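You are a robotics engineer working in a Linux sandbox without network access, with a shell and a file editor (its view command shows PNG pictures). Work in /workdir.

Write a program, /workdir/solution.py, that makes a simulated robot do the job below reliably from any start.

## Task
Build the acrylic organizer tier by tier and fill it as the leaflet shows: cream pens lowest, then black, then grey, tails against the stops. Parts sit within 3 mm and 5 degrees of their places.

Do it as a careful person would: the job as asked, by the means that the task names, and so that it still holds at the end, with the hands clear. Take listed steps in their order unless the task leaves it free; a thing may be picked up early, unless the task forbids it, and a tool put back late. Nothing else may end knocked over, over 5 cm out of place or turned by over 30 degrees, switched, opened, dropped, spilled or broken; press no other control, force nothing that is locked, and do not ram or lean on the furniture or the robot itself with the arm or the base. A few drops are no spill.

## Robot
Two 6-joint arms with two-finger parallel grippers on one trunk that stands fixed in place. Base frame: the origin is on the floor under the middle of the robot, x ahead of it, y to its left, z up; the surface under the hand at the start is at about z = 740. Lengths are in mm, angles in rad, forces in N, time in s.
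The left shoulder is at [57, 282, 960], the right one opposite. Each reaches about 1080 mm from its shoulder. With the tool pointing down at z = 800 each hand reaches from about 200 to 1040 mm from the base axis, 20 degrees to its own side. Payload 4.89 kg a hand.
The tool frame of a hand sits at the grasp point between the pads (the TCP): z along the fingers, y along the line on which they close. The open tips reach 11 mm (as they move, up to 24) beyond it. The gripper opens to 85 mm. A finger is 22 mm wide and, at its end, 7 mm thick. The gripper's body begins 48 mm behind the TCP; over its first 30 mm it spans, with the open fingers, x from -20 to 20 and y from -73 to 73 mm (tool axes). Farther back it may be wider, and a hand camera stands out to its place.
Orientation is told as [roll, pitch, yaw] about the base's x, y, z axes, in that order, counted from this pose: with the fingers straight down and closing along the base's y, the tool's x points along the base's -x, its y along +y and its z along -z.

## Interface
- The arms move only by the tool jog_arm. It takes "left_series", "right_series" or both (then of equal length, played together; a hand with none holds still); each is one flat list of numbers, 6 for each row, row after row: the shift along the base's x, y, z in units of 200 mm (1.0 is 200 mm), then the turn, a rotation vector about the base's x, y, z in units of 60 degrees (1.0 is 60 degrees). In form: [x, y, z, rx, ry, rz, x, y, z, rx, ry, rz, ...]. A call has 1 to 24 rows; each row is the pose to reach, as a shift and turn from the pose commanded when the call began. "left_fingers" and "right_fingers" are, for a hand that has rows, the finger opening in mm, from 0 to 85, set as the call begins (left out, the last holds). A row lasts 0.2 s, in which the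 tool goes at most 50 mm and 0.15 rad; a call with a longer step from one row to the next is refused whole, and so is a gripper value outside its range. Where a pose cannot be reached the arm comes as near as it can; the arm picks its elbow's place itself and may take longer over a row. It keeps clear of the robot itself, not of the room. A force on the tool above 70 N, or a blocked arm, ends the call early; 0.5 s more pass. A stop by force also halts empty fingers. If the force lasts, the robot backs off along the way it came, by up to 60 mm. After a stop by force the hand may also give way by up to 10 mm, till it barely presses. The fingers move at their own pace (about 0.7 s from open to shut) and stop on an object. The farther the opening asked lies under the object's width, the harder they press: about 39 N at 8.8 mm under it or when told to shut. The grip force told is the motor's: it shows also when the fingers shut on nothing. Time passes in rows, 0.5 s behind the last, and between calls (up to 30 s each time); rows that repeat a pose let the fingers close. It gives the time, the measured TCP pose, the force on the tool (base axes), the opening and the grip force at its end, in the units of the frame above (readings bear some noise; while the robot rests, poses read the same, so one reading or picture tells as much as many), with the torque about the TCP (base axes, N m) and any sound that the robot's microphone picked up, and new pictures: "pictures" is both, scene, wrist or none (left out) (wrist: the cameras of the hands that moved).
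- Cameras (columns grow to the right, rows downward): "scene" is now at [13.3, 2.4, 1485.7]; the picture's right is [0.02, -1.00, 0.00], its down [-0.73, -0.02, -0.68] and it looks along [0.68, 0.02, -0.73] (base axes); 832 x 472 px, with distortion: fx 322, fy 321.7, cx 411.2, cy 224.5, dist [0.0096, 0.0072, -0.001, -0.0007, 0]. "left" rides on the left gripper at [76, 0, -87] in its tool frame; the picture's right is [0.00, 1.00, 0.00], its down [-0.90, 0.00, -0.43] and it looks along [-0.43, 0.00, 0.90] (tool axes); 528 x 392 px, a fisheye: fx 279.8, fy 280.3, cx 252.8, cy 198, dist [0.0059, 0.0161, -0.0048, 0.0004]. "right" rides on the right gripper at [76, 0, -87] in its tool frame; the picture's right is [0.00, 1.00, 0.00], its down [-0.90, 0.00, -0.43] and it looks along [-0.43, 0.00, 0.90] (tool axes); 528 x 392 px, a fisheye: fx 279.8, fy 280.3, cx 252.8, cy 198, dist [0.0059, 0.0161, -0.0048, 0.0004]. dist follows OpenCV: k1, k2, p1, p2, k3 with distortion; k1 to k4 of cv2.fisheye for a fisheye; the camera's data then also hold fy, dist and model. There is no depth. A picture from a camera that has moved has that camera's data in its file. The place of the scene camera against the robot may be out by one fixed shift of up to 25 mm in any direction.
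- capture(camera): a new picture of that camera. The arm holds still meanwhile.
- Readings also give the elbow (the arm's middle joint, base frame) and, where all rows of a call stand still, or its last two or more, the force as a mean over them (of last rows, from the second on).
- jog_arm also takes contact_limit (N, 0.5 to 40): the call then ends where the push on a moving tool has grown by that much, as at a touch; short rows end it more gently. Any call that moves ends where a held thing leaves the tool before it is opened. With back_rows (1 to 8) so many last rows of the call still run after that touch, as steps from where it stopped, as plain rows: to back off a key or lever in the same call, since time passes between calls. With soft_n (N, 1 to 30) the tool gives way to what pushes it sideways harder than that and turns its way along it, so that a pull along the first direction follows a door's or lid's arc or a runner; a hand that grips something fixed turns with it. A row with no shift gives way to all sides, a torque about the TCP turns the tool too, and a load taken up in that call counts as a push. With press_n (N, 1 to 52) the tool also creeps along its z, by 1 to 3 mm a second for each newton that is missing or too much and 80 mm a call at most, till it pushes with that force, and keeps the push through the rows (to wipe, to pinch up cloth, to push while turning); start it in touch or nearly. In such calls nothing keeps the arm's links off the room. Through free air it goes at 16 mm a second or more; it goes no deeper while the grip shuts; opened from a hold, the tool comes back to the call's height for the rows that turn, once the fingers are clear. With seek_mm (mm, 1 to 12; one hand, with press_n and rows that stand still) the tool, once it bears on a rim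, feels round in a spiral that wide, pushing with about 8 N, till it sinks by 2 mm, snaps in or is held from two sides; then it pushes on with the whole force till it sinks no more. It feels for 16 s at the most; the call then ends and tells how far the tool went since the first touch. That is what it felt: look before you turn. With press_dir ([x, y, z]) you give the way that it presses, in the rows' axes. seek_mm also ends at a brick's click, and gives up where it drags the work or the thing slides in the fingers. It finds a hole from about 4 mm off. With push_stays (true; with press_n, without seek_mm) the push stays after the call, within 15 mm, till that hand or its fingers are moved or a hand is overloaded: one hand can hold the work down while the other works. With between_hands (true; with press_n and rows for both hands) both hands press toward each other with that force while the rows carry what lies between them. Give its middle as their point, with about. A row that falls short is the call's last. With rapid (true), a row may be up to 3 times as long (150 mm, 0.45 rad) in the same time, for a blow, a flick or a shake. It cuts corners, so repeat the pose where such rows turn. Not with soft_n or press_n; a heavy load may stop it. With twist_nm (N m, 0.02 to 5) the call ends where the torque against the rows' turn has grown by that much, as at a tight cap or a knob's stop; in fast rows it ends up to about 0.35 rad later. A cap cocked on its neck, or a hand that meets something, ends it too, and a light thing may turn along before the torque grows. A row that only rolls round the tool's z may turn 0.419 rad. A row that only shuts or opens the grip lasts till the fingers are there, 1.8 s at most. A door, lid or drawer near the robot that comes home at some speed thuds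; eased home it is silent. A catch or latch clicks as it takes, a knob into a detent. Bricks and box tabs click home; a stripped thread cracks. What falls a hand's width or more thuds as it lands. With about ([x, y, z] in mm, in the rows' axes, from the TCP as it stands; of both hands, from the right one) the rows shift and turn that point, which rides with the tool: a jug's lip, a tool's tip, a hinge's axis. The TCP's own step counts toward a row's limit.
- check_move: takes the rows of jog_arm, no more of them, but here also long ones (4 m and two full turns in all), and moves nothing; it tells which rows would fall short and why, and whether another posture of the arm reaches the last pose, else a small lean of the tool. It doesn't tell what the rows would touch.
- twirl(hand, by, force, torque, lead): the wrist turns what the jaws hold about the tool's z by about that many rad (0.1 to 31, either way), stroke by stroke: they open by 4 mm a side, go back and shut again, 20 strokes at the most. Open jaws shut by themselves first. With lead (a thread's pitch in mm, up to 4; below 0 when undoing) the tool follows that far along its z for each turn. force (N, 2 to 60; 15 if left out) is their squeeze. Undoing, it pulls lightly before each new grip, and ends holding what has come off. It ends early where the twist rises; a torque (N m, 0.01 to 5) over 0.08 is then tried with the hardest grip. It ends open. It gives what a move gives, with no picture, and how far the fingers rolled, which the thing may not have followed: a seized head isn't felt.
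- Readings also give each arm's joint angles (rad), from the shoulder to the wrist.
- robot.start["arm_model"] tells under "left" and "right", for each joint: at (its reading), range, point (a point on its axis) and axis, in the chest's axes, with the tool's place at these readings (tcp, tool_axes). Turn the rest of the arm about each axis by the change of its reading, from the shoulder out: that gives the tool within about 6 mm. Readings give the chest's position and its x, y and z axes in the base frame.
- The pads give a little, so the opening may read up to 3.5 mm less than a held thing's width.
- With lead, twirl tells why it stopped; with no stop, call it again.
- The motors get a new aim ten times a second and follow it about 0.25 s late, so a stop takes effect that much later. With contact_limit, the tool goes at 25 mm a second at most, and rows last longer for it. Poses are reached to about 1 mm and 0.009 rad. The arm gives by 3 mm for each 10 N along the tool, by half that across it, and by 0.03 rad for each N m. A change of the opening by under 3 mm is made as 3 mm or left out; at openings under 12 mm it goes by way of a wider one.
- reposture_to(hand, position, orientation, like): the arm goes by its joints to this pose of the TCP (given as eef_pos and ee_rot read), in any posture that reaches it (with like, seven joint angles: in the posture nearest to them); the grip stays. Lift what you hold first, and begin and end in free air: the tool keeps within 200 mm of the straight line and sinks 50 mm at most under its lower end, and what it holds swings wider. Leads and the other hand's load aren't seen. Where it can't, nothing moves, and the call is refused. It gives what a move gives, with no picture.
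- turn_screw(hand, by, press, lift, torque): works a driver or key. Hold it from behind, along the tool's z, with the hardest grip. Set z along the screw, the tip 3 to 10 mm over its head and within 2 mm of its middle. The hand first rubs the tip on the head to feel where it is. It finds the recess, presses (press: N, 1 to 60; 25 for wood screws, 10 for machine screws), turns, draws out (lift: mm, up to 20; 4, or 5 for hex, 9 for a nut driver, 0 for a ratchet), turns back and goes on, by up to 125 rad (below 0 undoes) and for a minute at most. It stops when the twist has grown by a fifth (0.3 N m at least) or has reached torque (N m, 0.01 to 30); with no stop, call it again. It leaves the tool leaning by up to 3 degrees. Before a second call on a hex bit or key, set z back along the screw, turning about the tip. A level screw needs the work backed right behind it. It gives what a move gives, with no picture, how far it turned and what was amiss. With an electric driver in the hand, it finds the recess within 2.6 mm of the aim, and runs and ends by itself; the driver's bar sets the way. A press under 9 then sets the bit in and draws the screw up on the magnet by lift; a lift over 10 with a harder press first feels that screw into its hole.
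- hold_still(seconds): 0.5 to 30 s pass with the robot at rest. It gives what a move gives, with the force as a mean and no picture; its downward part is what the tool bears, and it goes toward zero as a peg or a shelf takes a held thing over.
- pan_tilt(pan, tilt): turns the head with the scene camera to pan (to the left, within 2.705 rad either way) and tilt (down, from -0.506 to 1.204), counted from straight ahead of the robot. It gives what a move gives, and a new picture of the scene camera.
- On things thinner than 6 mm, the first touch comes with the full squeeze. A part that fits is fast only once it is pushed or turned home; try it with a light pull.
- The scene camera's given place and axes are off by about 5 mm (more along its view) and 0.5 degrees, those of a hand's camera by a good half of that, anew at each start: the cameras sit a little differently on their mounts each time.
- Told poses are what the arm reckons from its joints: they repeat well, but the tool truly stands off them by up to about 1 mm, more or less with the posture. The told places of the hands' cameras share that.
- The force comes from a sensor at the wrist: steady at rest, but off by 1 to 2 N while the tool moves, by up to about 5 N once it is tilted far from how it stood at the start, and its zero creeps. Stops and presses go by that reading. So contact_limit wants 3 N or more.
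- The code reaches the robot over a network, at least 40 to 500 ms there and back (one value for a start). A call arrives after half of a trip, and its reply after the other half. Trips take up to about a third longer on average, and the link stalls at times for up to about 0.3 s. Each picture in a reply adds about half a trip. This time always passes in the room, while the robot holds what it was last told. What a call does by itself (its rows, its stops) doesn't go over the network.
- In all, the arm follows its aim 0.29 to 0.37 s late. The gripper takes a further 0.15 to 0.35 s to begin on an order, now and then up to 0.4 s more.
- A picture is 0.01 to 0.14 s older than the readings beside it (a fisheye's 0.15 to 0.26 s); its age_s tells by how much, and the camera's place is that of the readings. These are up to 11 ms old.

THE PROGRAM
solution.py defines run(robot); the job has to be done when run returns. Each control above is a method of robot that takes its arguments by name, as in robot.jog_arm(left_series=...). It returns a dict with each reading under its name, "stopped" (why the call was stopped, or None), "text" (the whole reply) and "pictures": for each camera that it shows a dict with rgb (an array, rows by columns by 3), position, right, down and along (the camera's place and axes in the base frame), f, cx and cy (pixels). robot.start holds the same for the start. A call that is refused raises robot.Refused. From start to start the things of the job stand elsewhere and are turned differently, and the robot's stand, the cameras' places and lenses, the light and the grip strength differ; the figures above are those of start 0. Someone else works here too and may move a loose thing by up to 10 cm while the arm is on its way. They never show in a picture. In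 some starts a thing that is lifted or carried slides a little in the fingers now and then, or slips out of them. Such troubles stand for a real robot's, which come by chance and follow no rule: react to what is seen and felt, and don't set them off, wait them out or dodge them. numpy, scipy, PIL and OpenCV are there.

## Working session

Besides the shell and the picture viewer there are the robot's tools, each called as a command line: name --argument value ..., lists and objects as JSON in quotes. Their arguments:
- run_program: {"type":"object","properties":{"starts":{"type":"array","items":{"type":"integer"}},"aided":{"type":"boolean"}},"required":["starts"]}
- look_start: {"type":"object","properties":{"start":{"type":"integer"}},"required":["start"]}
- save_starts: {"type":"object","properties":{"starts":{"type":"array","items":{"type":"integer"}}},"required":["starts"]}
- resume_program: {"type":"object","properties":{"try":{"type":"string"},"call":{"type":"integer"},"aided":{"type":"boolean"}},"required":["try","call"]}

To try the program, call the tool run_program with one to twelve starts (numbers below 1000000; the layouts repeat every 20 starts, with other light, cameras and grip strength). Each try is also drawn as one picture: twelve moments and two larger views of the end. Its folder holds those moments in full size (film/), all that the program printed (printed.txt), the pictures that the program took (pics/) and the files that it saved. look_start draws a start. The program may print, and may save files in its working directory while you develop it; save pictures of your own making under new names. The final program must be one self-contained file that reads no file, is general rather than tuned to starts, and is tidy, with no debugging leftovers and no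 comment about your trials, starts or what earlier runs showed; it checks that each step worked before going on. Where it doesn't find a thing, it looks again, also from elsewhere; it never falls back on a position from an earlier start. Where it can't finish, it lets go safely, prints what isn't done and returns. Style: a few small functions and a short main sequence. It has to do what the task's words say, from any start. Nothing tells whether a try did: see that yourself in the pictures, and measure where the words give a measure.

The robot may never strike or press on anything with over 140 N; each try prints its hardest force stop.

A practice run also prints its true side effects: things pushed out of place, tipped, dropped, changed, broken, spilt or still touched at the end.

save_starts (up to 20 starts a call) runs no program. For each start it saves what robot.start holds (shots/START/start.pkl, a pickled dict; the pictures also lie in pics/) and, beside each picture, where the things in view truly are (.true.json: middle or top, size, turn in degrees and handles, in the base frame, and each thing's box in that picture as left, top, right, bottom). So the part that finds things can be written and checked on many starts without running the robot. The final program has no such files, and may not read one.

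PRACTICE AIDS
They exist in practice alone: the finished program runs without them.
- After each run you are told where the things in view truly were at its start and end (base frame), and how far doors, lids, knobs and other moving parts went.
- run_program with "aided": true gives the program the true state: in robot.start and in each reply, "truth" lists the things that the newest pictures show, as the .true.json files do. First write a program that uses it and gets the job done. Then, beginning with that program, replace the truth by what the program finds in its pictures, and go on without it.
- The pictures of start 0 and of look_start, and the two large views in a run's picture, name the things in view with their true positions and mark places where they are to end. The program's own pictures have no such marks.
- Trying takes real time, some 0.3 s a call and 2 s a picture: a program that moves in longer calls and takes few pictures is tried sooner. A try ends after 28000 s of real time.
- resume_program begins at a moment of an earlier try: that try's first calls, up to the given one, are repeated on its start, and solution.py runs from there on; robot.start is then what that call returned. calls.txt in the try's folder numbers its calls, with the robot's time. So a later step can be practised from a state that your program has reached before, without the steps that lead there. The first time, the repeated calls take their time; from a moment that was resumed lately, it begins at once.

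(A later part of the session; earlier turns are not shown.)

run_program --starts '[0,1,2,3,5,7]' --aided true

```text
start 0: the program ran to its end; ended at 589 s after 389 calls; force stops 0; side effects: none; picture: runs/006_start0/film.png
truly, at the start (base frame, mm): organizer base middle [698.0, 79.0, 760.0], turned -180.0 degrees; sign pen middle [610.0, -244.0, 756.0], turned 92.0 degrees; sign pen middle [762.0, -154.0, 756.0], turned -88.0 degrees; sign pen middle [768.0, -293.0, 756.0], turned 92.0 degrees; sign pen middle [607.0, -188.0, 756.0], turned 92.0 degrees; acrylic riser middle [613.0, 272.0, 769.0], turned -91.0 degrees; acrylic riser middle [749.0, 268.0, 769.0], turned -91.0 degrees; acrylic pen rest middle [616.0, 380.0, 757.0], turned -91.0 degrees; technical pen middle [606.0, -160.0, 756.0], turned 92.0 degrees; technical pen middle [764.0, -210.0, 756.0], turned 92.0 degrees; technical pen middle [611.0, -272.0, 756.0], turned -88.0 degrees; technical pen middle [767.0, -265.0, 756.0], turned 92.0 degrees; acrylic riser middle [612.0, 236.0, 769.0], turned -91.0 degrees; acrylic riser middle [748.0, 232.0, 769.0], turned -91.0 degrees; acrylic pen rest middle [752.0, 376.0, 757.0], turned -91.0 degrees; calligraphy pen middle [608.0, -216.0, 756.0], turned 92.0 degrees
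truly, at the end (base frame, mm): organizer base middle [696.0, 79.0, 760.0], turned 179.0 degrees; sign pen middle [710.0, 98.0, 776.0], turned -1.0 degrees; sign pen middle [684.0, 100.0, 777.0], turned 0.0 degrees; sign pen middle [657.0, 100.0, 777.0], turned -2.0 degrees; sign pen middle [608.0, -186.0, 756.0], turned 92.0 degrees; acrylic riser middle [625.0, 81.0, 825.0], turned 179.0 degrees; acrylic riser middle [765.0, 78.0, 825.0], turned 179.0 degrees; acrylic pen rest middle [695.0, 79.0, 851.0], turned 179.0 degrees; technical pen middle [736.0, 101.0, 821.0], turned 6.0 degrees; technical pen middle [682.0, 100.0, 819.0], turned -4.0 degrees; technical pen middle [708.0, 98.0, 818.0], turned -1.0 degrees; technical pen middle [656.0, 100.0, 819.0], turned -3.0 degrees; acrylic riser middle [625.0, 80.0, 783.0], turned 179.0 degrees; acrylic riser middle [765.0, 78.0, 783.0], turned 179.0 degrees; acrylic pen rest middle [695.0, 79.0, 809.0], turned 179.0 degrees; calligraphy pen middle [780.0, 248.0, 750.0], turned 35.0 degrees
]
 inhand [-0.47, 0.28, -0.37, 0.4, 0.0, -0.11] (0.94, 63) 12.0
 base [0.22, 0.29, -0.18, -0.02, 0.02, 0.15] (0.56, 1590)
 down [0.37, -0.1, -0.62, 0.15, -0.08, -0.18] [-0.2, 0.4, 1.8] 11.6
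 placed [-0.43, -0.63, -0.14, -0.02, -0.0, -0.06] (0.9, 126) base [0.03, -0.14, 0.12, -0.03, 0.04, -0.1] (0.67, 1986)
pen 484.1 seen [762.31, -182.96, 756.0, 0.0, -0.0, -87.58] (0.53, 126)
 inhand [-1.44, -0.05, 0.89, -0.64, -0.0, -0.07] (0.54, 61) 12.0 [-0.5, 0.1, -0.3]
 inhand [-0.05, 0.25, -0.84, 0.79, 0.0, -0.03] (0.94, 62) 12.0
 base [0.01, 0.39, 0.53, -0.04, -0.08, -0.03] (0.65, 1538)
 down [0.56, -0.07, -0.03, -0.08, -0.32, -0.33] [-0.2, -1.0, 0.8] 12.0
 placed [-0.74, -0.58, -0.19, 0.05, 0.0, -0.12] (0.89, 126) base [-0.09, 0.13, -0.45, -0.01, -0.01, 0.02] (0.65, 1954)
pen 510.0 seen [764.2, -238.03, 755.97, 0.0, 0.0, 91.8] (0.62, 135)
 inhand [1.23, -0.21, 0.41, -0.47, -0.0, -0.07] (0.76, 58) 12.0 [-0.2, -0.2, 0.6]
 inhand [0.08, -0.2, -0.11, -0.81, -0.0, -0.11] (0.88, 59) 12.0
 base [-0.48, 0.59, -0.42, 0.09, -0.1, 0.11] (0.64, 2177)
 down [-0.47, 0.61, -1.04, 0.12, -0.33, -0.1] [-0.8, -0.6, 3.1] 12.0
 placed [0.57, -0.15, -0.06, -0.27, -0.0, -0.05] (0.86, 126) base [0.18, -0.08, 0.14, 0.07, -0.03, -0.04] (0.66, 2375)
      TRUTH calligraphy pen [739.0, 103.0, 867.0] 14.0 101
rail 540.2 seen [748.05, 197.08, 744.04, 0.01, 0.0, -91.33] (0.98, 112)
      TRUTH acrylic pen rest [695.0, 78.0, 851.0] 179.0 0
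      TRUTH technical pen [708.0, 98.0, 818.0] -1.0 82
      TRUTH technical pen [656.0, 99.0, 819.0] -3.0 82
      TRUTH calligraphy pen [716.0, 232.0, 786.0] 148.0 125
 inhand [-1.1, -0.33, -0.17, 0.37, 0.0, -0.03] (0.86, 58) 12.0 [-0.7, 1.1, -1.0]
      TRUTH calligraphy pen [780.0, 248.0, 750.0] 35.0 90
 inhand [-0.07, 0.08, -0.83, -0.62, -0.0, -0.01] (1.0, 58) 12.0
 base [-0.22, 0.61, 0.59, -0.1, 0.12, 0.76] (0.46, 1823)
 down [0.51, 0.35, -0.04, 0.01, 0.25, 0.07] [-0.4, 0.5, -0.4] 12.0
 placed [-0.01, -0.98, -0.49, -0.31, -0.0, -0.71] (0.94, 112) base [-0.94, -0.12, 0.33, -0.09, 0.22, 0.65] (0.61, 2196)
rail 565.3 seen [611.98, 200.08, 744.02, 0.0, 0.0, -91.19] (0.99, 112)
 inhand [-0.62, -0.35, -0.61, -0.01, -0.0, 0.09] (1.0, 58) 12.0 [-0.7, 1.0, -1.4]
 inhand [-0.07, 0.16, -0.31, -0.14, 0.0, 0.04] (1.0, 58) 12.0
 base [-0.09, -0.41, -0.32, -0.05, 0.18, 0.01] (0.59, 1965)
 down [0.5, -0.06, 0.3, 0.12, 0.06, -0.15] [-0.4, 0.4, -0.8] 12.0
 placed [-0.38, -0.81, -0.13, 0.07, -0.0, 0.43] (1.0, 112) base [-0.19, -0.59, -0.25, -0.09, 0.09, -0.16] (0.64, 2291)

start 1: the program ran to its end; ended at 574 s after 384 calls; force stops 0; side effects: none; picture: runs/006_start1/film.png
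truly, at the start (base frame, mm): organizer base middle [506.0, 180.0, 760.0], turned 23.0 degrees; sign pen middle [450.0, -131.0, 756.0], turned 87.0 degrees; sign pen middle [610.0, -56.0, 756.0], turned -93.0 degrees; sign pen middle [602.0, -196.0, 756.0], turned 87.0 degrees; sign pen middle [453.0, -75.0, 756.0], turned 87.0 degrees; acrylic riser middle [482.0, 411.0, 769.0], turned -89.0 degrees; acrylic riser middle [618.0, 412.0, 769.0], turned -89.0 degrees; acrylic pen rest middle [481.0, 519.0, 757.0], turned -89.0 degrees; technical pen middle [455.0, -47.0, 756.0], turned 87.0 degrees; technical pen middle [607.0, -112.0, 756.0], turned 87.0 degrees; technical pen middle [448.0, -159.0, 756.0], turned -93.0 degrees; technical pen middle [604.0, -168.0, 756.0], turned 87.0 degrees; acrylic riser middle [483.0, 375.0, 769.0], turned -89.0 degrees; acrylic riser middle [619.0, 376.0, 769.0], turned -89.0 degrees; acrylic pen rest middle [617.0, 520.0, 757.0], turned -89.0 degrees; calligraphy pen middle [451.0, -103.0, 756.0], turned 87.0 degrees
truly, at the end (base frame, mm): organizer base middle [505.0, 179.0, 760.0], turned 23.0 degrees; sign pen middle [500.0, 155.0, 777.0], turned -157.0 degrees; sign pen middle [524.0, 164.0, 777.0], turned -155.0 degrees; sign pen middle [548.0, 176.0, 777.0], turned -157.0 degrees; sign pen middle [477.0, 145.0, 777.0], turned -156.0 degrees; acrylic riser middle [606.0, 241.0, 746.0], turned 23.0 degrees; acrylic riser middle [439.0, 152.0, 825.0], turned -157.0 degrees; acrylic pen rest middle [516.0, 186.0, 842.0], turned 23.0 degrees; technical pen middle [476.0, 144.0, 819.0], turned 38.0 degrees; technical pen middle [522.0, 167.0, 818.0], turned 179.0 degrees; technical pen middle [448.0, -158.0, 756.0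], turned -93.0 degrees; technical pen middle [548.0, 177.0, 820.0], turned -160.0 degrees; acrylic riser middle [568.0, 207.0, 783.0], turned -157.0 degrees; acrylic riser middle [440.0, 152.0, 783.0], turned -157.0 degrees; acrylic pen rest middle [504.0, 179.0, 809.0], turned 23.0 degrees; calligraphy pen middle [471.0, 145.0, 847.0], turned -157.0 degrees
 0.0, 0.23] (0.92, 59) 12.0 [-0.2, 0.4, -0.2]
 inhand [-0.3, 0.08, -0.82, 0.97, -0.0, 0.08] (0.81, 59) 12.0
 base [0.55, -0.66, -0.15, -0.03, -0.05, -0.47] (0.37, 1657)
 down [-0.24, 0.49, -2.64, 0.1, 0.07, -0.14] [-0.6, -0.8, 4.6] 12.0
 placed [0.67, -0.04, 0.08, -0.02, 0.0, 1.02] (0.31, 126) base [-0.02, -0.45, -0.33, -0.03, -0.03, 0.29] (0.41, 1935)
pen 468.0 seen [609.14, -83.91, 755.96, -0.0, 0.0, -92.92] (0.75, 126)
 inhand [-0.07, -0.29, -0.31, 0.53, -0.0, 0.08] (1.0, 59) 12.0 [-0.5, 0.3, -0.2]
 inhand [-0.2, -0.14, 0.58, 0.22, 0.0, -0.05] (0.64, 59) 12.0
 base [0.11, -0.55, 0.24, 0.01, -0.05, 0.12] (0.38, 1595)
   stopped: stopped in row 9 (right hand): the force on the tool changed by as much as was asked; the commanded pose now lies on the row's lin 484.8 [521.3, 173.1, 882.7, 179.6, -8.59, -66.9] 12.0 [-1.4, -0.1, 1.6]
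 down [1.18, 0.01, -5.8, -0.29, -0.13, -0.19] [-1.4, -0.1, 1.6] 12.0
 placed [-0.28, 1.86, 0.15, 0.05, -0.0, 1.26] (0.58, 126) base [-0.16, -0.15, 0.18, -0.03, -0.05, 0.04] (0.4, 2064)
pen 495.0 seen [605.63, -139.82, 755.97, 0.0, -0.0, 87.31] (0.7, 135)
 inhand [0.0, 0.41, 0.75, -1.35, -0.0, -0.06] (0.89, 56) 12.0 [0.3, 0.4, -0.4]
 inhand [-0.09, -0.1, 0.21, -0.7, 0.0, 0.0] (0.98, 56) 12.0
 base [0.41, 0.04, -0.25, -0.06, -0.04, 0.17] (0.4, 2203)
 down [-0.32, 0.21, -2.83, -0.14, -0.05, 0.13] [-0.6, -0.5, 5.1] 12.0
      TRUTH calligraphy pen [467.0, 143.0, 849.0] -156.0 89
 placed [0.42, -2.79, 0.25, -0.3, 0.0, 1.3] (0.49, 126) base [-0.27, 0.02, 0.09, 0.01, -0.01, 0.29] (0.4, 2397)
rail 525.4 seen [618.38, 340.24, 744.01, 0.0, -0.0, -88.79] (0.97, 112)
 inhand [0.03, 0.43, -0.21, 0.32, -0.0, 0.12] (0.89, 56) 12.0 [0.1, 0.1, -0.9]
 inhand [0.02, -0.12, -0.13, -0.91, 0.0, 0.09] (0.96, 56) 12.0
 base [-0.59, 0.63, 0.4, 0.05, 0.04, 0.19] (0.42, 1971)
 down [0.1, -1.51, -1.07, 0.23, -0.3, -0.1] [-0.2, -0.5, 4.9] 12.0
 placed [1.34, -0.69, 0.03, 0.06, -0.0, 0.36] (0.4, 112) base [-0.4, 0.47, -0.09, 0.01, 0.03, -0.23] (0.44, 2290)
rail 550.1 seen [484.58, 338.88, 743.97, 0.0, -0.0, -88.87] (0.9, 112)
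 inhand [0.23, 0.36, -0.35, 0.19, -0.0, 0.06] (0.57, 56) 12.0 [0.5, -0.4, -0.5]
 inhand [-0.05, -2.37, -0.04, -0.79, 0.0, 0.12] (0.78, 58) 12.0
 base [0.02, 0.55, 0.44, 0.05, 0.0, 0.36] (0.48, 2039)
 down [-0.29, -0.39, -1.48, 0.36, -1.13, -0.31] [2.6, 0.5, 4.7] 12.0
      TRUTH acrylic riser [439.0, 152.0, 825.0] -157.0 0
 placed [1.41, 0.34, 0.04, -0.04, -0.0, -1.51] (0.41, 112) base [-0.44, 0.08, -0.09, -0.07, 0.02, 0.04] (0.49, 2254)

start 2: the program ran to its end; ended at 574 s after 400 calls; force stops 0; side effects: none; picture: runs/006_start2/film.png
truly, at the start (base frame, mm): organizer base middle [587.0, 101.0, 760.0], turned -104.0 degrees; sign pen middle [508.0, -144.0, 756.0], turned 82.0 degrees; sign pen middle [674.0, -82.0, 756.0], turned -98.0 degrees; sign pen middle [655.0, -220.0, 756.0], turned 82.0 degrees; sign pen middle [515.0, -88.0, 756.0], turned 82.0 degrees; acrylic riser middle [539.0, 364.0, 769.0], turned -90.0 degrees; acrylic riser middle [675.0, 363.0, 769.0], turned -90.0 degrees; acrylic pen rest middle [539.0, 472.0, 757.0], turned -90.0 degrees; technical pen middle [519.0, -61.0, 756.0], turned 82.0 degrees; technical pen middle [666.0, -137.0, 756.0], turned 82.0 degrees; technical pen middle [504.0, -172.0, 756.0], turned -98.0 degrees; technical pen middle [658.0, -193.0, 756.0], turned 82.0 degrees; acrylic riser middle [539.0, 328.0, 769.0], turned -90.0 degrees; acrylic riser middle [675.0, 327.0, 769.0], turned -90.0 degrees; acrylic pen rest middle [675.0, 471.0, 757.0], turned -90.0 degrees; calligraphy pen middle [511.0, -116.0, 756.0], turned 82.0 degrees
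truly, at the end (base frame, mm): organizer base middle [588.0, 104.0, 760.0], turned -104.0 degrees; sign pen middle [572.0, 122.0, 776.0], turned 78.0 degrees; sign pen middle [564.0, 97.0, 777.0], turned 74.0 degrees; sign pen middle [558.0, 71.0, 777.0], turned 76.0 degrees; sign pen middle [579.0, 147.0, 776.0], turned 77.0 degrees; acrylic riser middle [570.0, 37.0, 825.0], turned -104.0 degrees; acrylic riser middle [605.0, 173.0, 825.0], turned -104.0 degrees; acrylic pen rest middle [588.0, 104.0, 851.0], turned -104.0 degrees; technical pen middle [578.0, 148.0, 819.0], turned 69.0 degrees; technical pen middle [565.0, 97.0, 819.0], turned 76.0 degrees; technical pen middle [571.0, 123.0, 819.0], turned 76.0 degrees; technical pen middle [559.0, 72.0, 819.0], turned 73.0 degrees; acrylic riser middle [570.0, 37.0, 783.0], turned -104.0 degrees; acrylic riser middle [605.0, 172.0, 783.0], turned -104.0 degrees; acrylic pen rest middle [588.0, 105.0, 809.0], turned -104.0 degrees; calligraphy pen middle [578.0, 147.0, 860.0], turned 70.0 degrees
, -0.49, -0.21, -0.19, 0.21] [0.9, 0.0, 0.9] 12.0
      TRUTH calligraphy pen [578.0, 147.0, 861.0] 71.0 82
 placed [0.05, -0.45, 0.12, 0.29, 0.0, -0.49] (0.98, 126) base [0.27, -0.29, -0.18, -0.06, 0.03, -0.06] (0.67, 2056)
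pen 447.5 seen [500.16, -199.63, 756.03, 0.01, 0.0, -98.3] (0.83, 126)
 inhand [-1.25, -0.38, 0.1, 0.04, 0.0, -0.17] (0.92, 66) 12.0 [0.7, 0.3, 0.2]
 inhand [0.16, 0.0, 0.34, 0.0, 0.0, -0.04] (1.0, 61) 12.0
 base [-0.46, 0.06, 0.27, -0.06, 0.01, -0.06] (0.69, 1542)
 down [0.28, 0.11, -0.82, -0.02, -0.05, 0.07] [1.0, 0.1, 0.7] 12.0
 placed [-0.12, -0.36, 0.2, 0.19, -0.0, 0.13] (0.99, 126) base [0.07, -0.05, -0.08, -0.05, -0.08, -0.1] (0.73, 1893)
pen 470.9 seen [670.12, -108.35, 756.07, 0.01, 0.0, -98.06] (0.98, 126)
 inhand [-1.12, -0.24, 0.43, -0.06, -0.0, -0.25] (0.9, 70) 12.0 [1.1, 0.0, 0.3]
 inhand [0.13, -0.02, 0.01, 0.05, 0.0, -0.13] (0.98, 62) 12.0
 base [-0.04, -0.08, 0.47, 0.01, -0.05, 0.09] (0.73, 1470)
 down [0.39, -0.17, -0.42, -0.15, -0.27, 0.37] [1.3, -0.1, 0.7] 12.0
 placed [-0.62, -0.58, -0.04, 0.12, -0.0, 0.29] (0.99, 126) base [0.09, 0.37, -0.31, -0.0, -0.07, -0.06] (0.7, 1829)
pen 493.8 seen [661.42, -164.5, 756.01, 0.0, 0.0, 81.53] (0.79, 117)
 inhand [0.78, 0.5, 0.34, 0.3, 0.0, -0.1] (0.73, 59) 12.0 [0.5, 0.4, 0.5]
 inhand [-0.0, 0.3, 0.82, 0.51, 0.0, -0.14] (0.75, 57) 11.5
 base [0.15, 0.05, -0.15, 0.1, -0.12, 0.33] (0.66, 2188)
 down [-0.08, -0.03, -0.83, -0.45, 0.05, 0.17] [0.8, -0.7, 1.4] 11.5
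 placed [0.92, 0.11, 0.24, -0.14, -0.0, -0.08] (0.9, 126) base [0.76, 0.23, -0.11, 0.01, 0.13, -0.14] (0.6, 2610)
rail 529.0 seen [676.03, 291.26, 744.05, 0.0, -0.0, -90.14] (1.0, 112)
 inhand [-0.29, 0.12, -0.05, -0.14, -0.0, -0.06] (0.98, 58) 12.0 [0.5, -0.5, -0.6]
 inhand [-0.02, 0.14, -0.24, -0.17, -0.0, -0.03] (1.0, 58) 12.0
 base [0.05, -0.32, 0.32, -0.1, 0.18, 0.18] (0.49, 1864)
 down [0.32, 0.25, 0.95, -0.57, 0.01, -0.03] [0.5, -0.6, 0.3] 12.0
 placed [-0.85, -0.24, -0.52, -0.32, 0.0, 0.07] (0.66, 112) base [-0.31, -0.16, -0.29, -0.04, 0.24, 0.1] (0.66, 2268)
rail 551.0 seen [539.86, 291.41, 744.03, 0.0, -0.0, -90.04] (0.99, 112)
 inhand [-0.19, 0.11, -0.44, -0.47, 0.0, 0.03] (0.98, 58) 12.0 [0.5, -0.1, -0.8]
 inhand [-0.13, 0.61, -1.65, 0.67, -0.0, 0.03] (0.97, 58) 12.0
 base [0.36, -0.43, 0.57, -0.01, 0.09, 0.03] (0.59, 1962)
 down [-0.07, 0.13, 0.26, -0.64, -0.21, -0.09] [0.5, -0.1, -0.3] 12.0
 placed [-1.07, -0.18, -0.61, -0.04, -0.0, -0.02] (0.96, 112) base [-0.08, 0.03, -0.13, 0.0, 0.08, -0.06] (0.62, 2308)

start 3: the program ran to its end; ended at 668 s after 388 calls; force stops 0; side effects: none; picture: runs/006_start3/film.png
truly, at the start (base frame, mm): organizer base middle [476.0, 123.0, 760.0], turned -76.0 degrees; sign pen middle [452.0, -169.0, 756.0], turned 86.0 degrees; sign pen middle [613.0, -96.0, 756.0], turned -94.0 degrees; sign pen middle [603.0, -236.0, 756.0], turned 86.0 degrees; sign pen middle [456.0, -113.0, 756.0], turned 86.0 degrees; acrylic riser middle [456.0, 377.0, 769.0], turned -95.0 degrees; acrylic riser middle [591.0, 364.0, 769.0], turned -95.0 degrees; acrylic pen rest middle [465.0, 484.0, 757.0], turned -95.0 degrees; technical pen middle [458.0, -85.0, 756.0], turned 86.0 degrees; technical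 pen middle [609.0, -152.0, 756.0], turned 86.0 degrees; technical pen middle [450.0, -197.0, 756.0], turned -94.0 degrees; technical pen middle [605.0, -208.0, 756.0], turned 86.0 degrees; acrylic riser middle [452.0, 341.0, 769.0], turned -95.0 degrees; acrylic riser middle [588.0, 329.0, 769.0], turned -95.0 degrees; acrylic pen rest middle [601.0, 472.0, 757.0], turned -95.0 degrees; calligraphy pen middle [454.0, -141.0, 756.0], turned 86.0 degrees
truly, at the end (base frame, mm): organizer base middle [476.0, 125.0, 760.0], turned -76.0 degrees; sign pen middle [453.0, 133.0, 776.0], turned 105.0 degrees; sign pen middle [458.0, 107.0, 777.0], turned 105.0 degrees; sign pen middle [466.0, 82.0, 777.0], turned 104.0 degrees; sign pen middle [447.0, 157.0, 777.0], turned 104.0 degrees; acrylic riser middle [492.0, 57.0, 825.0], turned -76.0 degrees; acrylic riser middle [459.0, 194.0, 825.0], turned -76.0 degrees; acrylic pen rest middle [476.0, 126.0, 851.0], turned -76.0 degrees; technical pen middle [447.0, 158.0, 818.0], turned 104.0 degrees; technical pen middle [459.0, 109.0, 818.0], turned 103.0 degrees; technical pen middle [452.0, 134.0, 819.0], turned 102.0 degrees; technical pen middle [465.0, 82.0, 818.0], turned 100.0 degrees; acrylic riser middle [493.0, 57.0, 783.0], turned -76.0 degrees; acrylic riser middle [459.0, 193.0, 783.0], turned -76.0 degrees; acrylic pen rest middle [475.0, 125.0, 809.0], turned -76.0 degrees; calligraphy pen middle [447.0, 158.0, 861.0], turned 100.0 degrees
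0.0, 0.0, -94.55] (0.83, 126)
      TRUTH calligraphy pen [453.0, -141.0, 786.0] 86.0 90
 inhand [0.31, 0.35, -0.1, 0.66, 0.0, -0.07] (1.0, 62) 12.0 [-0.5, 0.0, -0.4]
      TRUTH calligraphy pen [447.0, 157.0, 885.0] 102.0 81
 inhand [0.02, -0.17, 0.04, 0.28, 0.0, -0.05] (1.0, 62) 12.0
 base [-1.03, -1.49, 0.39, -0.12, 0.01, -0.65] (0.63, 1754)
 down [-0.21, -0.58, -1.03, 0.03, 0.14, -0.15] [-0.9, 0.0, 1.8] 12.0
      TRUTH calligraphy pen [447.0, 158.0, 861.0] 101.0 82
 placed [0.53, -0.3, -0.02, 0.23, -0.0, 0.29] (0.99, 126) base [0.19, -0.36, 0.08, -0.08, -0.0, -0.19] (0.66, 2078)
pen 538.1 seen [447.36, -223.96, 756.02, 0.0, 0.0, -94.47] (0.87, 126)
 inhand [0.04, 0.29, 0.04, 0.62, 0.0, -0.09] (0.97, 61) 12.0 [-0.3, 0.1, -0.5]
 inhand [-0.05, -0.06, -0.0, 0.6, 0.0, -0.11] (0.98, 61) 12.0
 base [-0.29, 0.11, 0.3, -0.06, 0.03, 0.05] (0.61, 1590)
 down [0.1, -0.98, -1.09, 0.05, 0.07, -0.27] [-0.6, 0.2, 1.9] 12.0
 placed [-0.31, -0.46, -0.09, 0.15, -0.0, 0.17] (1.0, 126) base [0.17, 0.14, 0.14, -0.01, -0.03, -0.02] (0.63, 1982)
pen 567.1 seen [611.06, -123.62, 755.96, -0.0, -0.0, -94.26] (0.76, 126)
 inhand [0.34, 0.37, -0.12, 0.68, 0.0, -0.1] (0.95, 61) 12.0 [0.1, 0.1, -0.1]
 inhand [0.02, -0.02, 0.11, 0.29, 0.0, -0.05] (0.97, 61) 12.0
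 base [-0.04, -0.02, 0.0, -0.02, -0.04, 0.03] (0.61, 1534)
 down [0.18, -1.0, -0.05, 0.02, -0.17, -0.02] [-0.5, 0.9, -0.1] 12.0
 placed [-0.32, -0.66, -0.13, 0.03, -0.0, 0.01] (1.0, 126) base [0.35, -0.25, 0.13, -0.05, 0.04, -0.01] (0.61, 1882)
pen 597.4 seen [606.95, -179.54, 756.0, 0.0, -0.0, 86.17] (0.48, 130)
!!! NOT SEEN
rail 613.0 seen [585.77, 292.92, 744.01, 0.01, 0.0, -94.86] (0.95, 112)
 inhand [0.09, -0.53, -0.08, -0.04, -0.0, 0.13] (0.81, 58) 12.0 [-0.3, 0.3, -0.4]
 inhand [-0.18, 0.01, 0.13, 0.02, -0.0, 0.13] (0.86, 58) 12.0
 base [-0.12, 1.94, -0.54, 0.02, -0.06, 0.63] (0.57, 1800)
 down [0.04, -0.2, -0.32, 0.13, -0.19, 0.06] [-0.7, -0.5, 3.0] 12.0
 placed [0.36, 0.42, 0.14, 0.21, -0.0, 0.36] (0.99, 112) base [0.65, 0.44, -0.27, 0.03, -0.12, 0.06] (0.65, 2118)
rail 640.0 seen [450.31, 305.31, 743.98, -0.0, 0.0, -94.67] (0.96, 112)
 inhand [-0.14, -0.15, -0.32, 0.26, -0.0, 0.08] (0.86, 58) 12.0 [0.3, -0.2, -0.8]
 inhand [-0.03, 0.15, 0.18, 0.37, -0.0, 0.05] (0.88, 58) 12.0
 base [0.37, -1.42, 1.05, 0.01, -0.01, 0.21] (0.65, 1991)
 down [0.09, -0.12, 0.01, 0.0, -0.05, 0.21] [-0.2, -0.2, 0.2] 12.0
 placed [0.48, -0.14, -0.35, 0.1, -0.0, 0.53] (0.95, 112) base [-0.43, -0.14, -0.08, -0.03, 0.08, 0.02] (0.69, 2280)

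start 5: the program ran to its end; ended at 216 s after 133 calls; force stops 0; side effects: none; picture: runs/006_start5/film.png
truly, at the start (base frame, mm): organizer base middle [666.0, 118.0, 760.0], turned -5.0 degrees; sign pen middle [511.0, -175.0, 756.0], turned 89.0 degrees; sign pen middle [669.0, -94.0, 756.0], turned -91.0 degrees; sign pen middle [666.0, -234.0, 756.0], turned 89.0 degrees; sign pen middle [512.0, -119.0, 756.0], turned 89.0 degrees; acrylic riser middle [542.0, 360.0, 769.0], turned -87.0 degrees; acrylic riser middle [678.0, 367.0, 769.0], turned -87.0 degrees; acrylic pen rest middle [537.0, 467.0, 757.0], turned -87.0 degrees; technical pen middle [513.0, -91.0, 756.0], turned 89.0 degrees; technical pen middle [668.0, -150.0, 756.0], turned 89.0 degrees; technical pen middle [510.0, -203.0, 756.0], turned -91.0 degrees; technical pen middle [666.0, -206.0, 756.0], turned 89.0 degrees; acrylic riser middle [544.0, 324.0, 769.0], turned -87.0 degrees; acrylic riser middle [680.0, 331.0, 769.0], turned -87.0 degrees; acrylic pen rest middle [673.0, 474.0, 757.0], turned -87.0 degrees; calligraphy pen middle [512.0, -147.0, 756.0], turned 89.0 degrees
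truly, at the end (base frame, mm): organizer base middle [664.0, 118.0, 760.0], turned -5.0 degrees; sign pen middle [649.0, 101.0, 776.0], turned 176.0 degrees; sign pen middle [675.0, 97.0, 776.0], turned 174.0 degrees; sign pen middle [701.0, 96.0, 776.0], turned 174.0 degrees; sign pen middle [513.0, -118.0, 756.0], turned 89.0 degrees; acrylic riser middle [542.0, 360.0, 769.0], turned -87.0 degrees; acrylic riser middle [678.0, 367.0, 769.0], turned -87.0 degrees; acrylic pen rest middle [537.0, 467.0, 757.0], turned -87.0 degrees; technical pen middle [513.0, -91.0, 756.0], turned 89.0 degrees; technical pen middle [668.0, -150.0, 756.0], turned 89.0 degrees; technical pen middle [510.0, -203.0, 756.0], turned -91.0 degrees; technical pen middle [667.0, -205.0, 756.0], turned 89.0 degrees; acrylic riser middle [734.0, 112.0, 783.0], turned 175.0 degrees; acrylic riser middle [594.0, 130.0, 791.0], turned 173.0 degrees; acrylic pen rest middle [673.0, 474.0, 757.0], turned -87.0 degrees; calligraphy pen middle [512.0, -146.0, 756.0], turned 89.0 degrees
74.0 82
 placed [0.14, -0.24, 0.08, 0.09, -0.0, 0.09] (0.84, 115) base [-1.81, 0.11, 0.17, -0.03, -0.05, -0.34] (0.84, 834)
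pen 124.4 seen [665.92, -233.37, 755.94, -0.0, -0.0, -92.35] (0.94, 126)
      TRUTH sign pen [666.0, -233.0, 787.0] 88.0 90
 inhand [-1.71, 0.08, -0.45, 0.02, -0.0, -0.16] (0.86, 71) 12.1 [0.5, -0.4, -1.3]
      TRUTH sign pen [702.0, 95.0, 803.0] 173.0 82
 inhand [0.06, 0.04, -1.4, 1.15, 0.0, -0.14] (0.86, 71) 12.1
 base [0.29, 0.75, 0.24, -0.01, -0.03, -0.01] (0.73, 529)
 down [-0.24, 0.39, -0.45, -0.38, 0.01, -0.3] [-1.6, -0.7, -0.3] 12.1
      TRUTH sign pen [701.0, 96.0, 776.0] 174.0 82
 placed [-0.37, 1.76, -0.07, -0.05, 0.0, 0.15] (0.77, 115) base [-0.35, -0.18, 0.25, -0.01, -0.08, -0.16] (0.82, 605)
riser 157.2 seen [681.54, 330.55, 743.97, -0.0, -0.0, -86.87] (0.77, 132)
      TRUTH acrylic riser [680.0, 330.0, 799.0] -87.0 0
 inhand [-1.21, -0.27, 0.86, -0.6, -0.0, 0.0] (0.49, 83) 12.1 [0.0, -0.2, -1.1]
      TRUTH acrylic riser [595.0, 130.0, 807.0] 174.0 1
 inhand [-0.78, 0.15, -2.37, -0.38, 0.0, 0.05] (0.6, 84) 12.1
 base [-0.14, -0.78, -0.06, 0.0, 0.0, -0.72] (0.33, 644)
   stopped: stopped in row 8 (left hand): the force on the tool changed by as much as was asked; the commanded pose now lies on the row's line 174.3 [592.7, 129.1, 810.4, 179.2, 0.52, 83.23] 12.1 [0.3, -0.5, 1.2]
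 down [0.02, -0.19, -6.94, -0.26, 0.44, -0.09] [0.3, -0.5, 1.2] 12.1
      TRUTH acrylic riser [594.0, 130.0, 791.0] 173.0 0
 placed [1.23, -1.1, -0.19, -0.32, -0.0, -0.34] (0.8, 140) base [-0.19, -0.26, 0.05, -0.0, -0.0, 0.33] (0.31, 897)
riser 184.3 seen [544.67, 323.33, 743.96, -0.0, -0.0, -87.09] (0.81, 134)
      TRUTH acrylic riser [544.0, 323.0, 798.0] -87.0 1
 inhand [-1.23, -0.84, 0.19, -0.01, -0.0, 0.03] (0.36, 83) 12.1 [-0.1, 0.0, -0.9]
      TRUTH acrylic riser [734.0, 111.0, 809.0] 173.0 1
 inhand [-0.44, 2.52, -4.37, 1.98, 0.0, -0.01] (0.6, 85) 12.1
 base [-0.01, -0.03, -0.01, -0.0, 0.0, -0.19] (0.32, 748)
   stopped: stopped in row 10 (left hand): the force on the tool changed by as much as was asked; the commanded pose now lies on the row's lin 201.9 [732.9, 110.0, 807.9, 179.89, -1.2, 83.57] 12.1 [0.6, -0.8, 0.3]
 down [-0.24, 0.74, -0.74, -0.19, -0.22, -0.56] [0.6, -0.8, 0.3] 12.1
      TRUTH acrylic riser [734.0, 112.0, 783.0] 175.0 0
 placed [0.4, 0.37, -0.3, 0.04, -0.0, 0.55] (0.74, 106) base [0.13, -0.34, -0.2, -0.0, -0.0, 0.95] (0.4, 967)
rest 211.9 seen [674.16, 474.08, 743.98, -0.0, 0.0, -86.6] (0.38, 700)
!!! NOT SEEN

start 7: the program ran to its end; ended at 593 s after 387 calls; force stops 0; side effects: none; picture: runs/006_start7/film.png
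truly, at the start (base frame, mm): organizer base middle [640.0, -13.0, 760.0], turned -105.0 degrees; sign pen middle [514.0, -309.0, 756.0], turned 88.0 degrees; sign pen middle [673.0, -231.0, 756.0], turned -92.0 degrees; sign pen middle [668.0, -371.0, 756.0], turned 88.0 degrees; sign pen middle [516.0, -253.0, 756.0], turned 88.0 degrees; acrylic riser middle [517.0, 208.0, 769.0], turned -87.0 degrees; acrylic riser middle [653.0, 216.0, 769.0], turned -87.0 degrees; acrylic pen rest middle [511.0, 316.0, 757.0], turned -87.0 degrees; technical pen middle [517.0, -225.0, 756.0], turned 88.0 degrees; technical pen middle [671.0, -287.0, 756.0], turned 88.0 degrees; technical pen middle [513.0, -337.0, 756.0], turned -92.0 degrees; technical pen middle [669.0, -343.0, 756.0], turned 88.0 degrees; acrylic riser middle [519.0, 172.0, 769.0], turned -87.0 degrees; acrylic riser middle [655.0, 180.0, 769.0], turned -87.0 degrees; acrylic pen rest middle [647.0, 324.0, 757.0], turned -87.0 degrees; calligraphy pen middle [515.0, -281.0, 756.0], turned 88.0 degrees
truly, at the end (base frame, mm): organizer base middle [640.0, -12.0, 760.0], turned -105.0 degrees; sign pen middle [624.0, 6.0, 777.0], turned 75.0 degrees; sign pen middle [615.0, -18.0, 777.0], turned 78.0 degrees; sign pen middle [610.0, -44.0, 777.0], turned 75.0 degrees; sign pen middle [630.0, 31.0, 777.0], turned 74.0 degrees; acrylic riser middle [623.0, -79.0, 825.0], turned -104.0 degrees; acrylic riser middle [658.0, 56.0, 825.0], turned -104.0 degrees; acrylic pen rest middle [640.0, -11.0, 851.0], turned -104.0 degrees; technical pen middle [630.0, 31.0, 819.0], turned 75.0 degrees; technical pen middle [617.0, -19.0, 819.0], turned 74.0 degrees; technical pen middle [513.0, -336.0, 756.0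], turned -92.0 degrees; technical pen middle [610.0, -45.0, 819.0], turned 75.0 degrees; acrylic riser middle [623.0, -80.0, 783.0], turned -104.0 degrees; acrylic riser middle [658.0, 56.0, 783.0], turned -105.0 degrees; acrylic pen rest middle [640.0, -12.0, 809.0], turned -105.0 degrees; calligraphy pen middle [630.0, 32.0, 861.0], turned 75.0 degrees
07, 0.1, -0.17] [-0.4, -0.7, 0.0] 12.0
      TRUTH calligraphy pen [630.0, 31.0, 861.0] 76.0 82
 placed [-0.07, -0.62, -0.3, -0.03, 0.0, 0.27] (1.0, 126) base [0.7, -0.34, -0.34, -0.04, 0.08, -0.07] (0.68, 2079)
pen 455.3 seen [510.17, -366.7, 755.97, -0.01, -0.0, -92.25] (0.78, 126)
 inhand [0.61, 0.19, 1.01, -0.79, -0.0, -0.02] (0.95, 61) 12.0 [-0.7, -0.4, -1.1]
 inhand [-0.06, 0.18, -0.67, 1.27, 0.0, -0.05] (1.0, 59) 12.0
 base [0.04, 0.15, 0.07, -0.05, 0.02, 0.01] (0.69, 1646)
 down [-0.15, 0.08, -0.7, -0.1, -0.19, -0.05] [-0.4, -0.6, -0.2] 12.0
 placed [0.25, -0.23, -0.18, 0.08, -0.0, 0.27] (1.0, 126) base [-0.17, 0.02, -0.17, -0.02, -0.11, -0.18] (0.68, 1918)
pen 481.4 seen [670.13, -259.74, 755.97, -0.0, 0.0, -91.81] (0.83, 126)
 inhand [0.23, 0.53, -0.45, 0.28, 0.0, -0.09] (0.88, 59) 12.0 [-0.2, -0.9, -0.8]
 inhand [0.14, -0.22, 0.9, -0.11, 0.0, 0.02] (1.0, 59) 12.0
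 base [0.23, -0.36, -0.41, -0.02, -0.04, 0.12] (0.63, 1549)
 down [-0.39, 0.42, -0.62, -0.17, 0.25, -0.16] [-0.1, -0.6, 0.8] 12.0
 placed [-0.04, -0.29, 0.09, 0.21, -0.0, 0.06] (0.99, 126) base [-0.21, 0.1, 0.15, -0.01, -0.08, 0.17] (0.63, 1938)
pen 506.7 seen [668.41, -315.5, 755.98, 0.0, -0.0, 88.44] (0.74, 135)
 inhand [-0.05, -0.35, 1.07, -1.17, -0.0, -0.05] (0.91, 56) 12.0 [-0.2, -0.4, -0.9]
 inhand [0.03, -0.23, -0.6, -0.06, -0.0, -0.04] (0.84, 56) 12.0
 base [-0.13, 0.37, -0.16, 0.19, -0.1, 0.01] (0.65, 2165)
 down [0.31, -0.32, -0.99, 0.1, 0.07, 0.02] [0.2, -0.8, 2.3] 12.0
 placed [-0.14, -0.31, -0.0, -0.06, -0.0, -0.09] (0.94, 126) base [0.06, 0.29, 0.34, 0.11, -0.09, 0.02] (0.64, 2402)
rail 543.3 seen [656.63, 144.4, 743.99, -0.0, 0.0, -86.49] (0.96, 112)
 inhand [0.14, -0.18, -0.77, -0.04, 0.0, 0.05] (1.0, 58) 12.0 [0.4, 0.4, -1.1]
 inhand [0.01, -0.26, 0.53, -0.23, 0.0, 0.05] (0.97, 58) 12.0
 base [-1.87, 0.08, -0.42, -0.08, 0.08, 0.19] (0.66, 2003)
 down [-0.71, -0.31, -0.04, 0.05, 0.09, -0.27] [0.9, -0.5, 2.6] 12.0
 placed [0.13, 0.41, -0.24, 0.01, -0.0, 0.45] (1.0, 112) base [-0.16, -0.01, 0.24, -0.01, 0.01, 0.01] (0.7, 2178)
rail 567.4 seen [521.0, 136.46, 743.98, -0.0, -0.0, -86.43] (0.96, 112)
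 inhand [0.13, -0.01, -0.6, 0.15, -0.0, 0.05] (0.95, 58) 12.0 [0.4, -0.7, -0.7]
 inhand [-0.01, -0.15, 0.37, -0.14, 0.0, 0.1] (0.98, 58) 12.0
 base [0.53, -0.8, 0.28, -0.04, -0.07, 0.18] (0.67, 1929)
 down [-0.66, -0.21, 0.73, -0.06, 0.17, 0.04] [0.0, 0.1, -0.3] 12.0
 placed [0.19, 0.47, -0.56, -0.01, 0.0, 0.01] (1.0, 112) base [-0.29, -0.26, 0.24, -0.03, 0.02, 0.0] (0.73, 2324)
```

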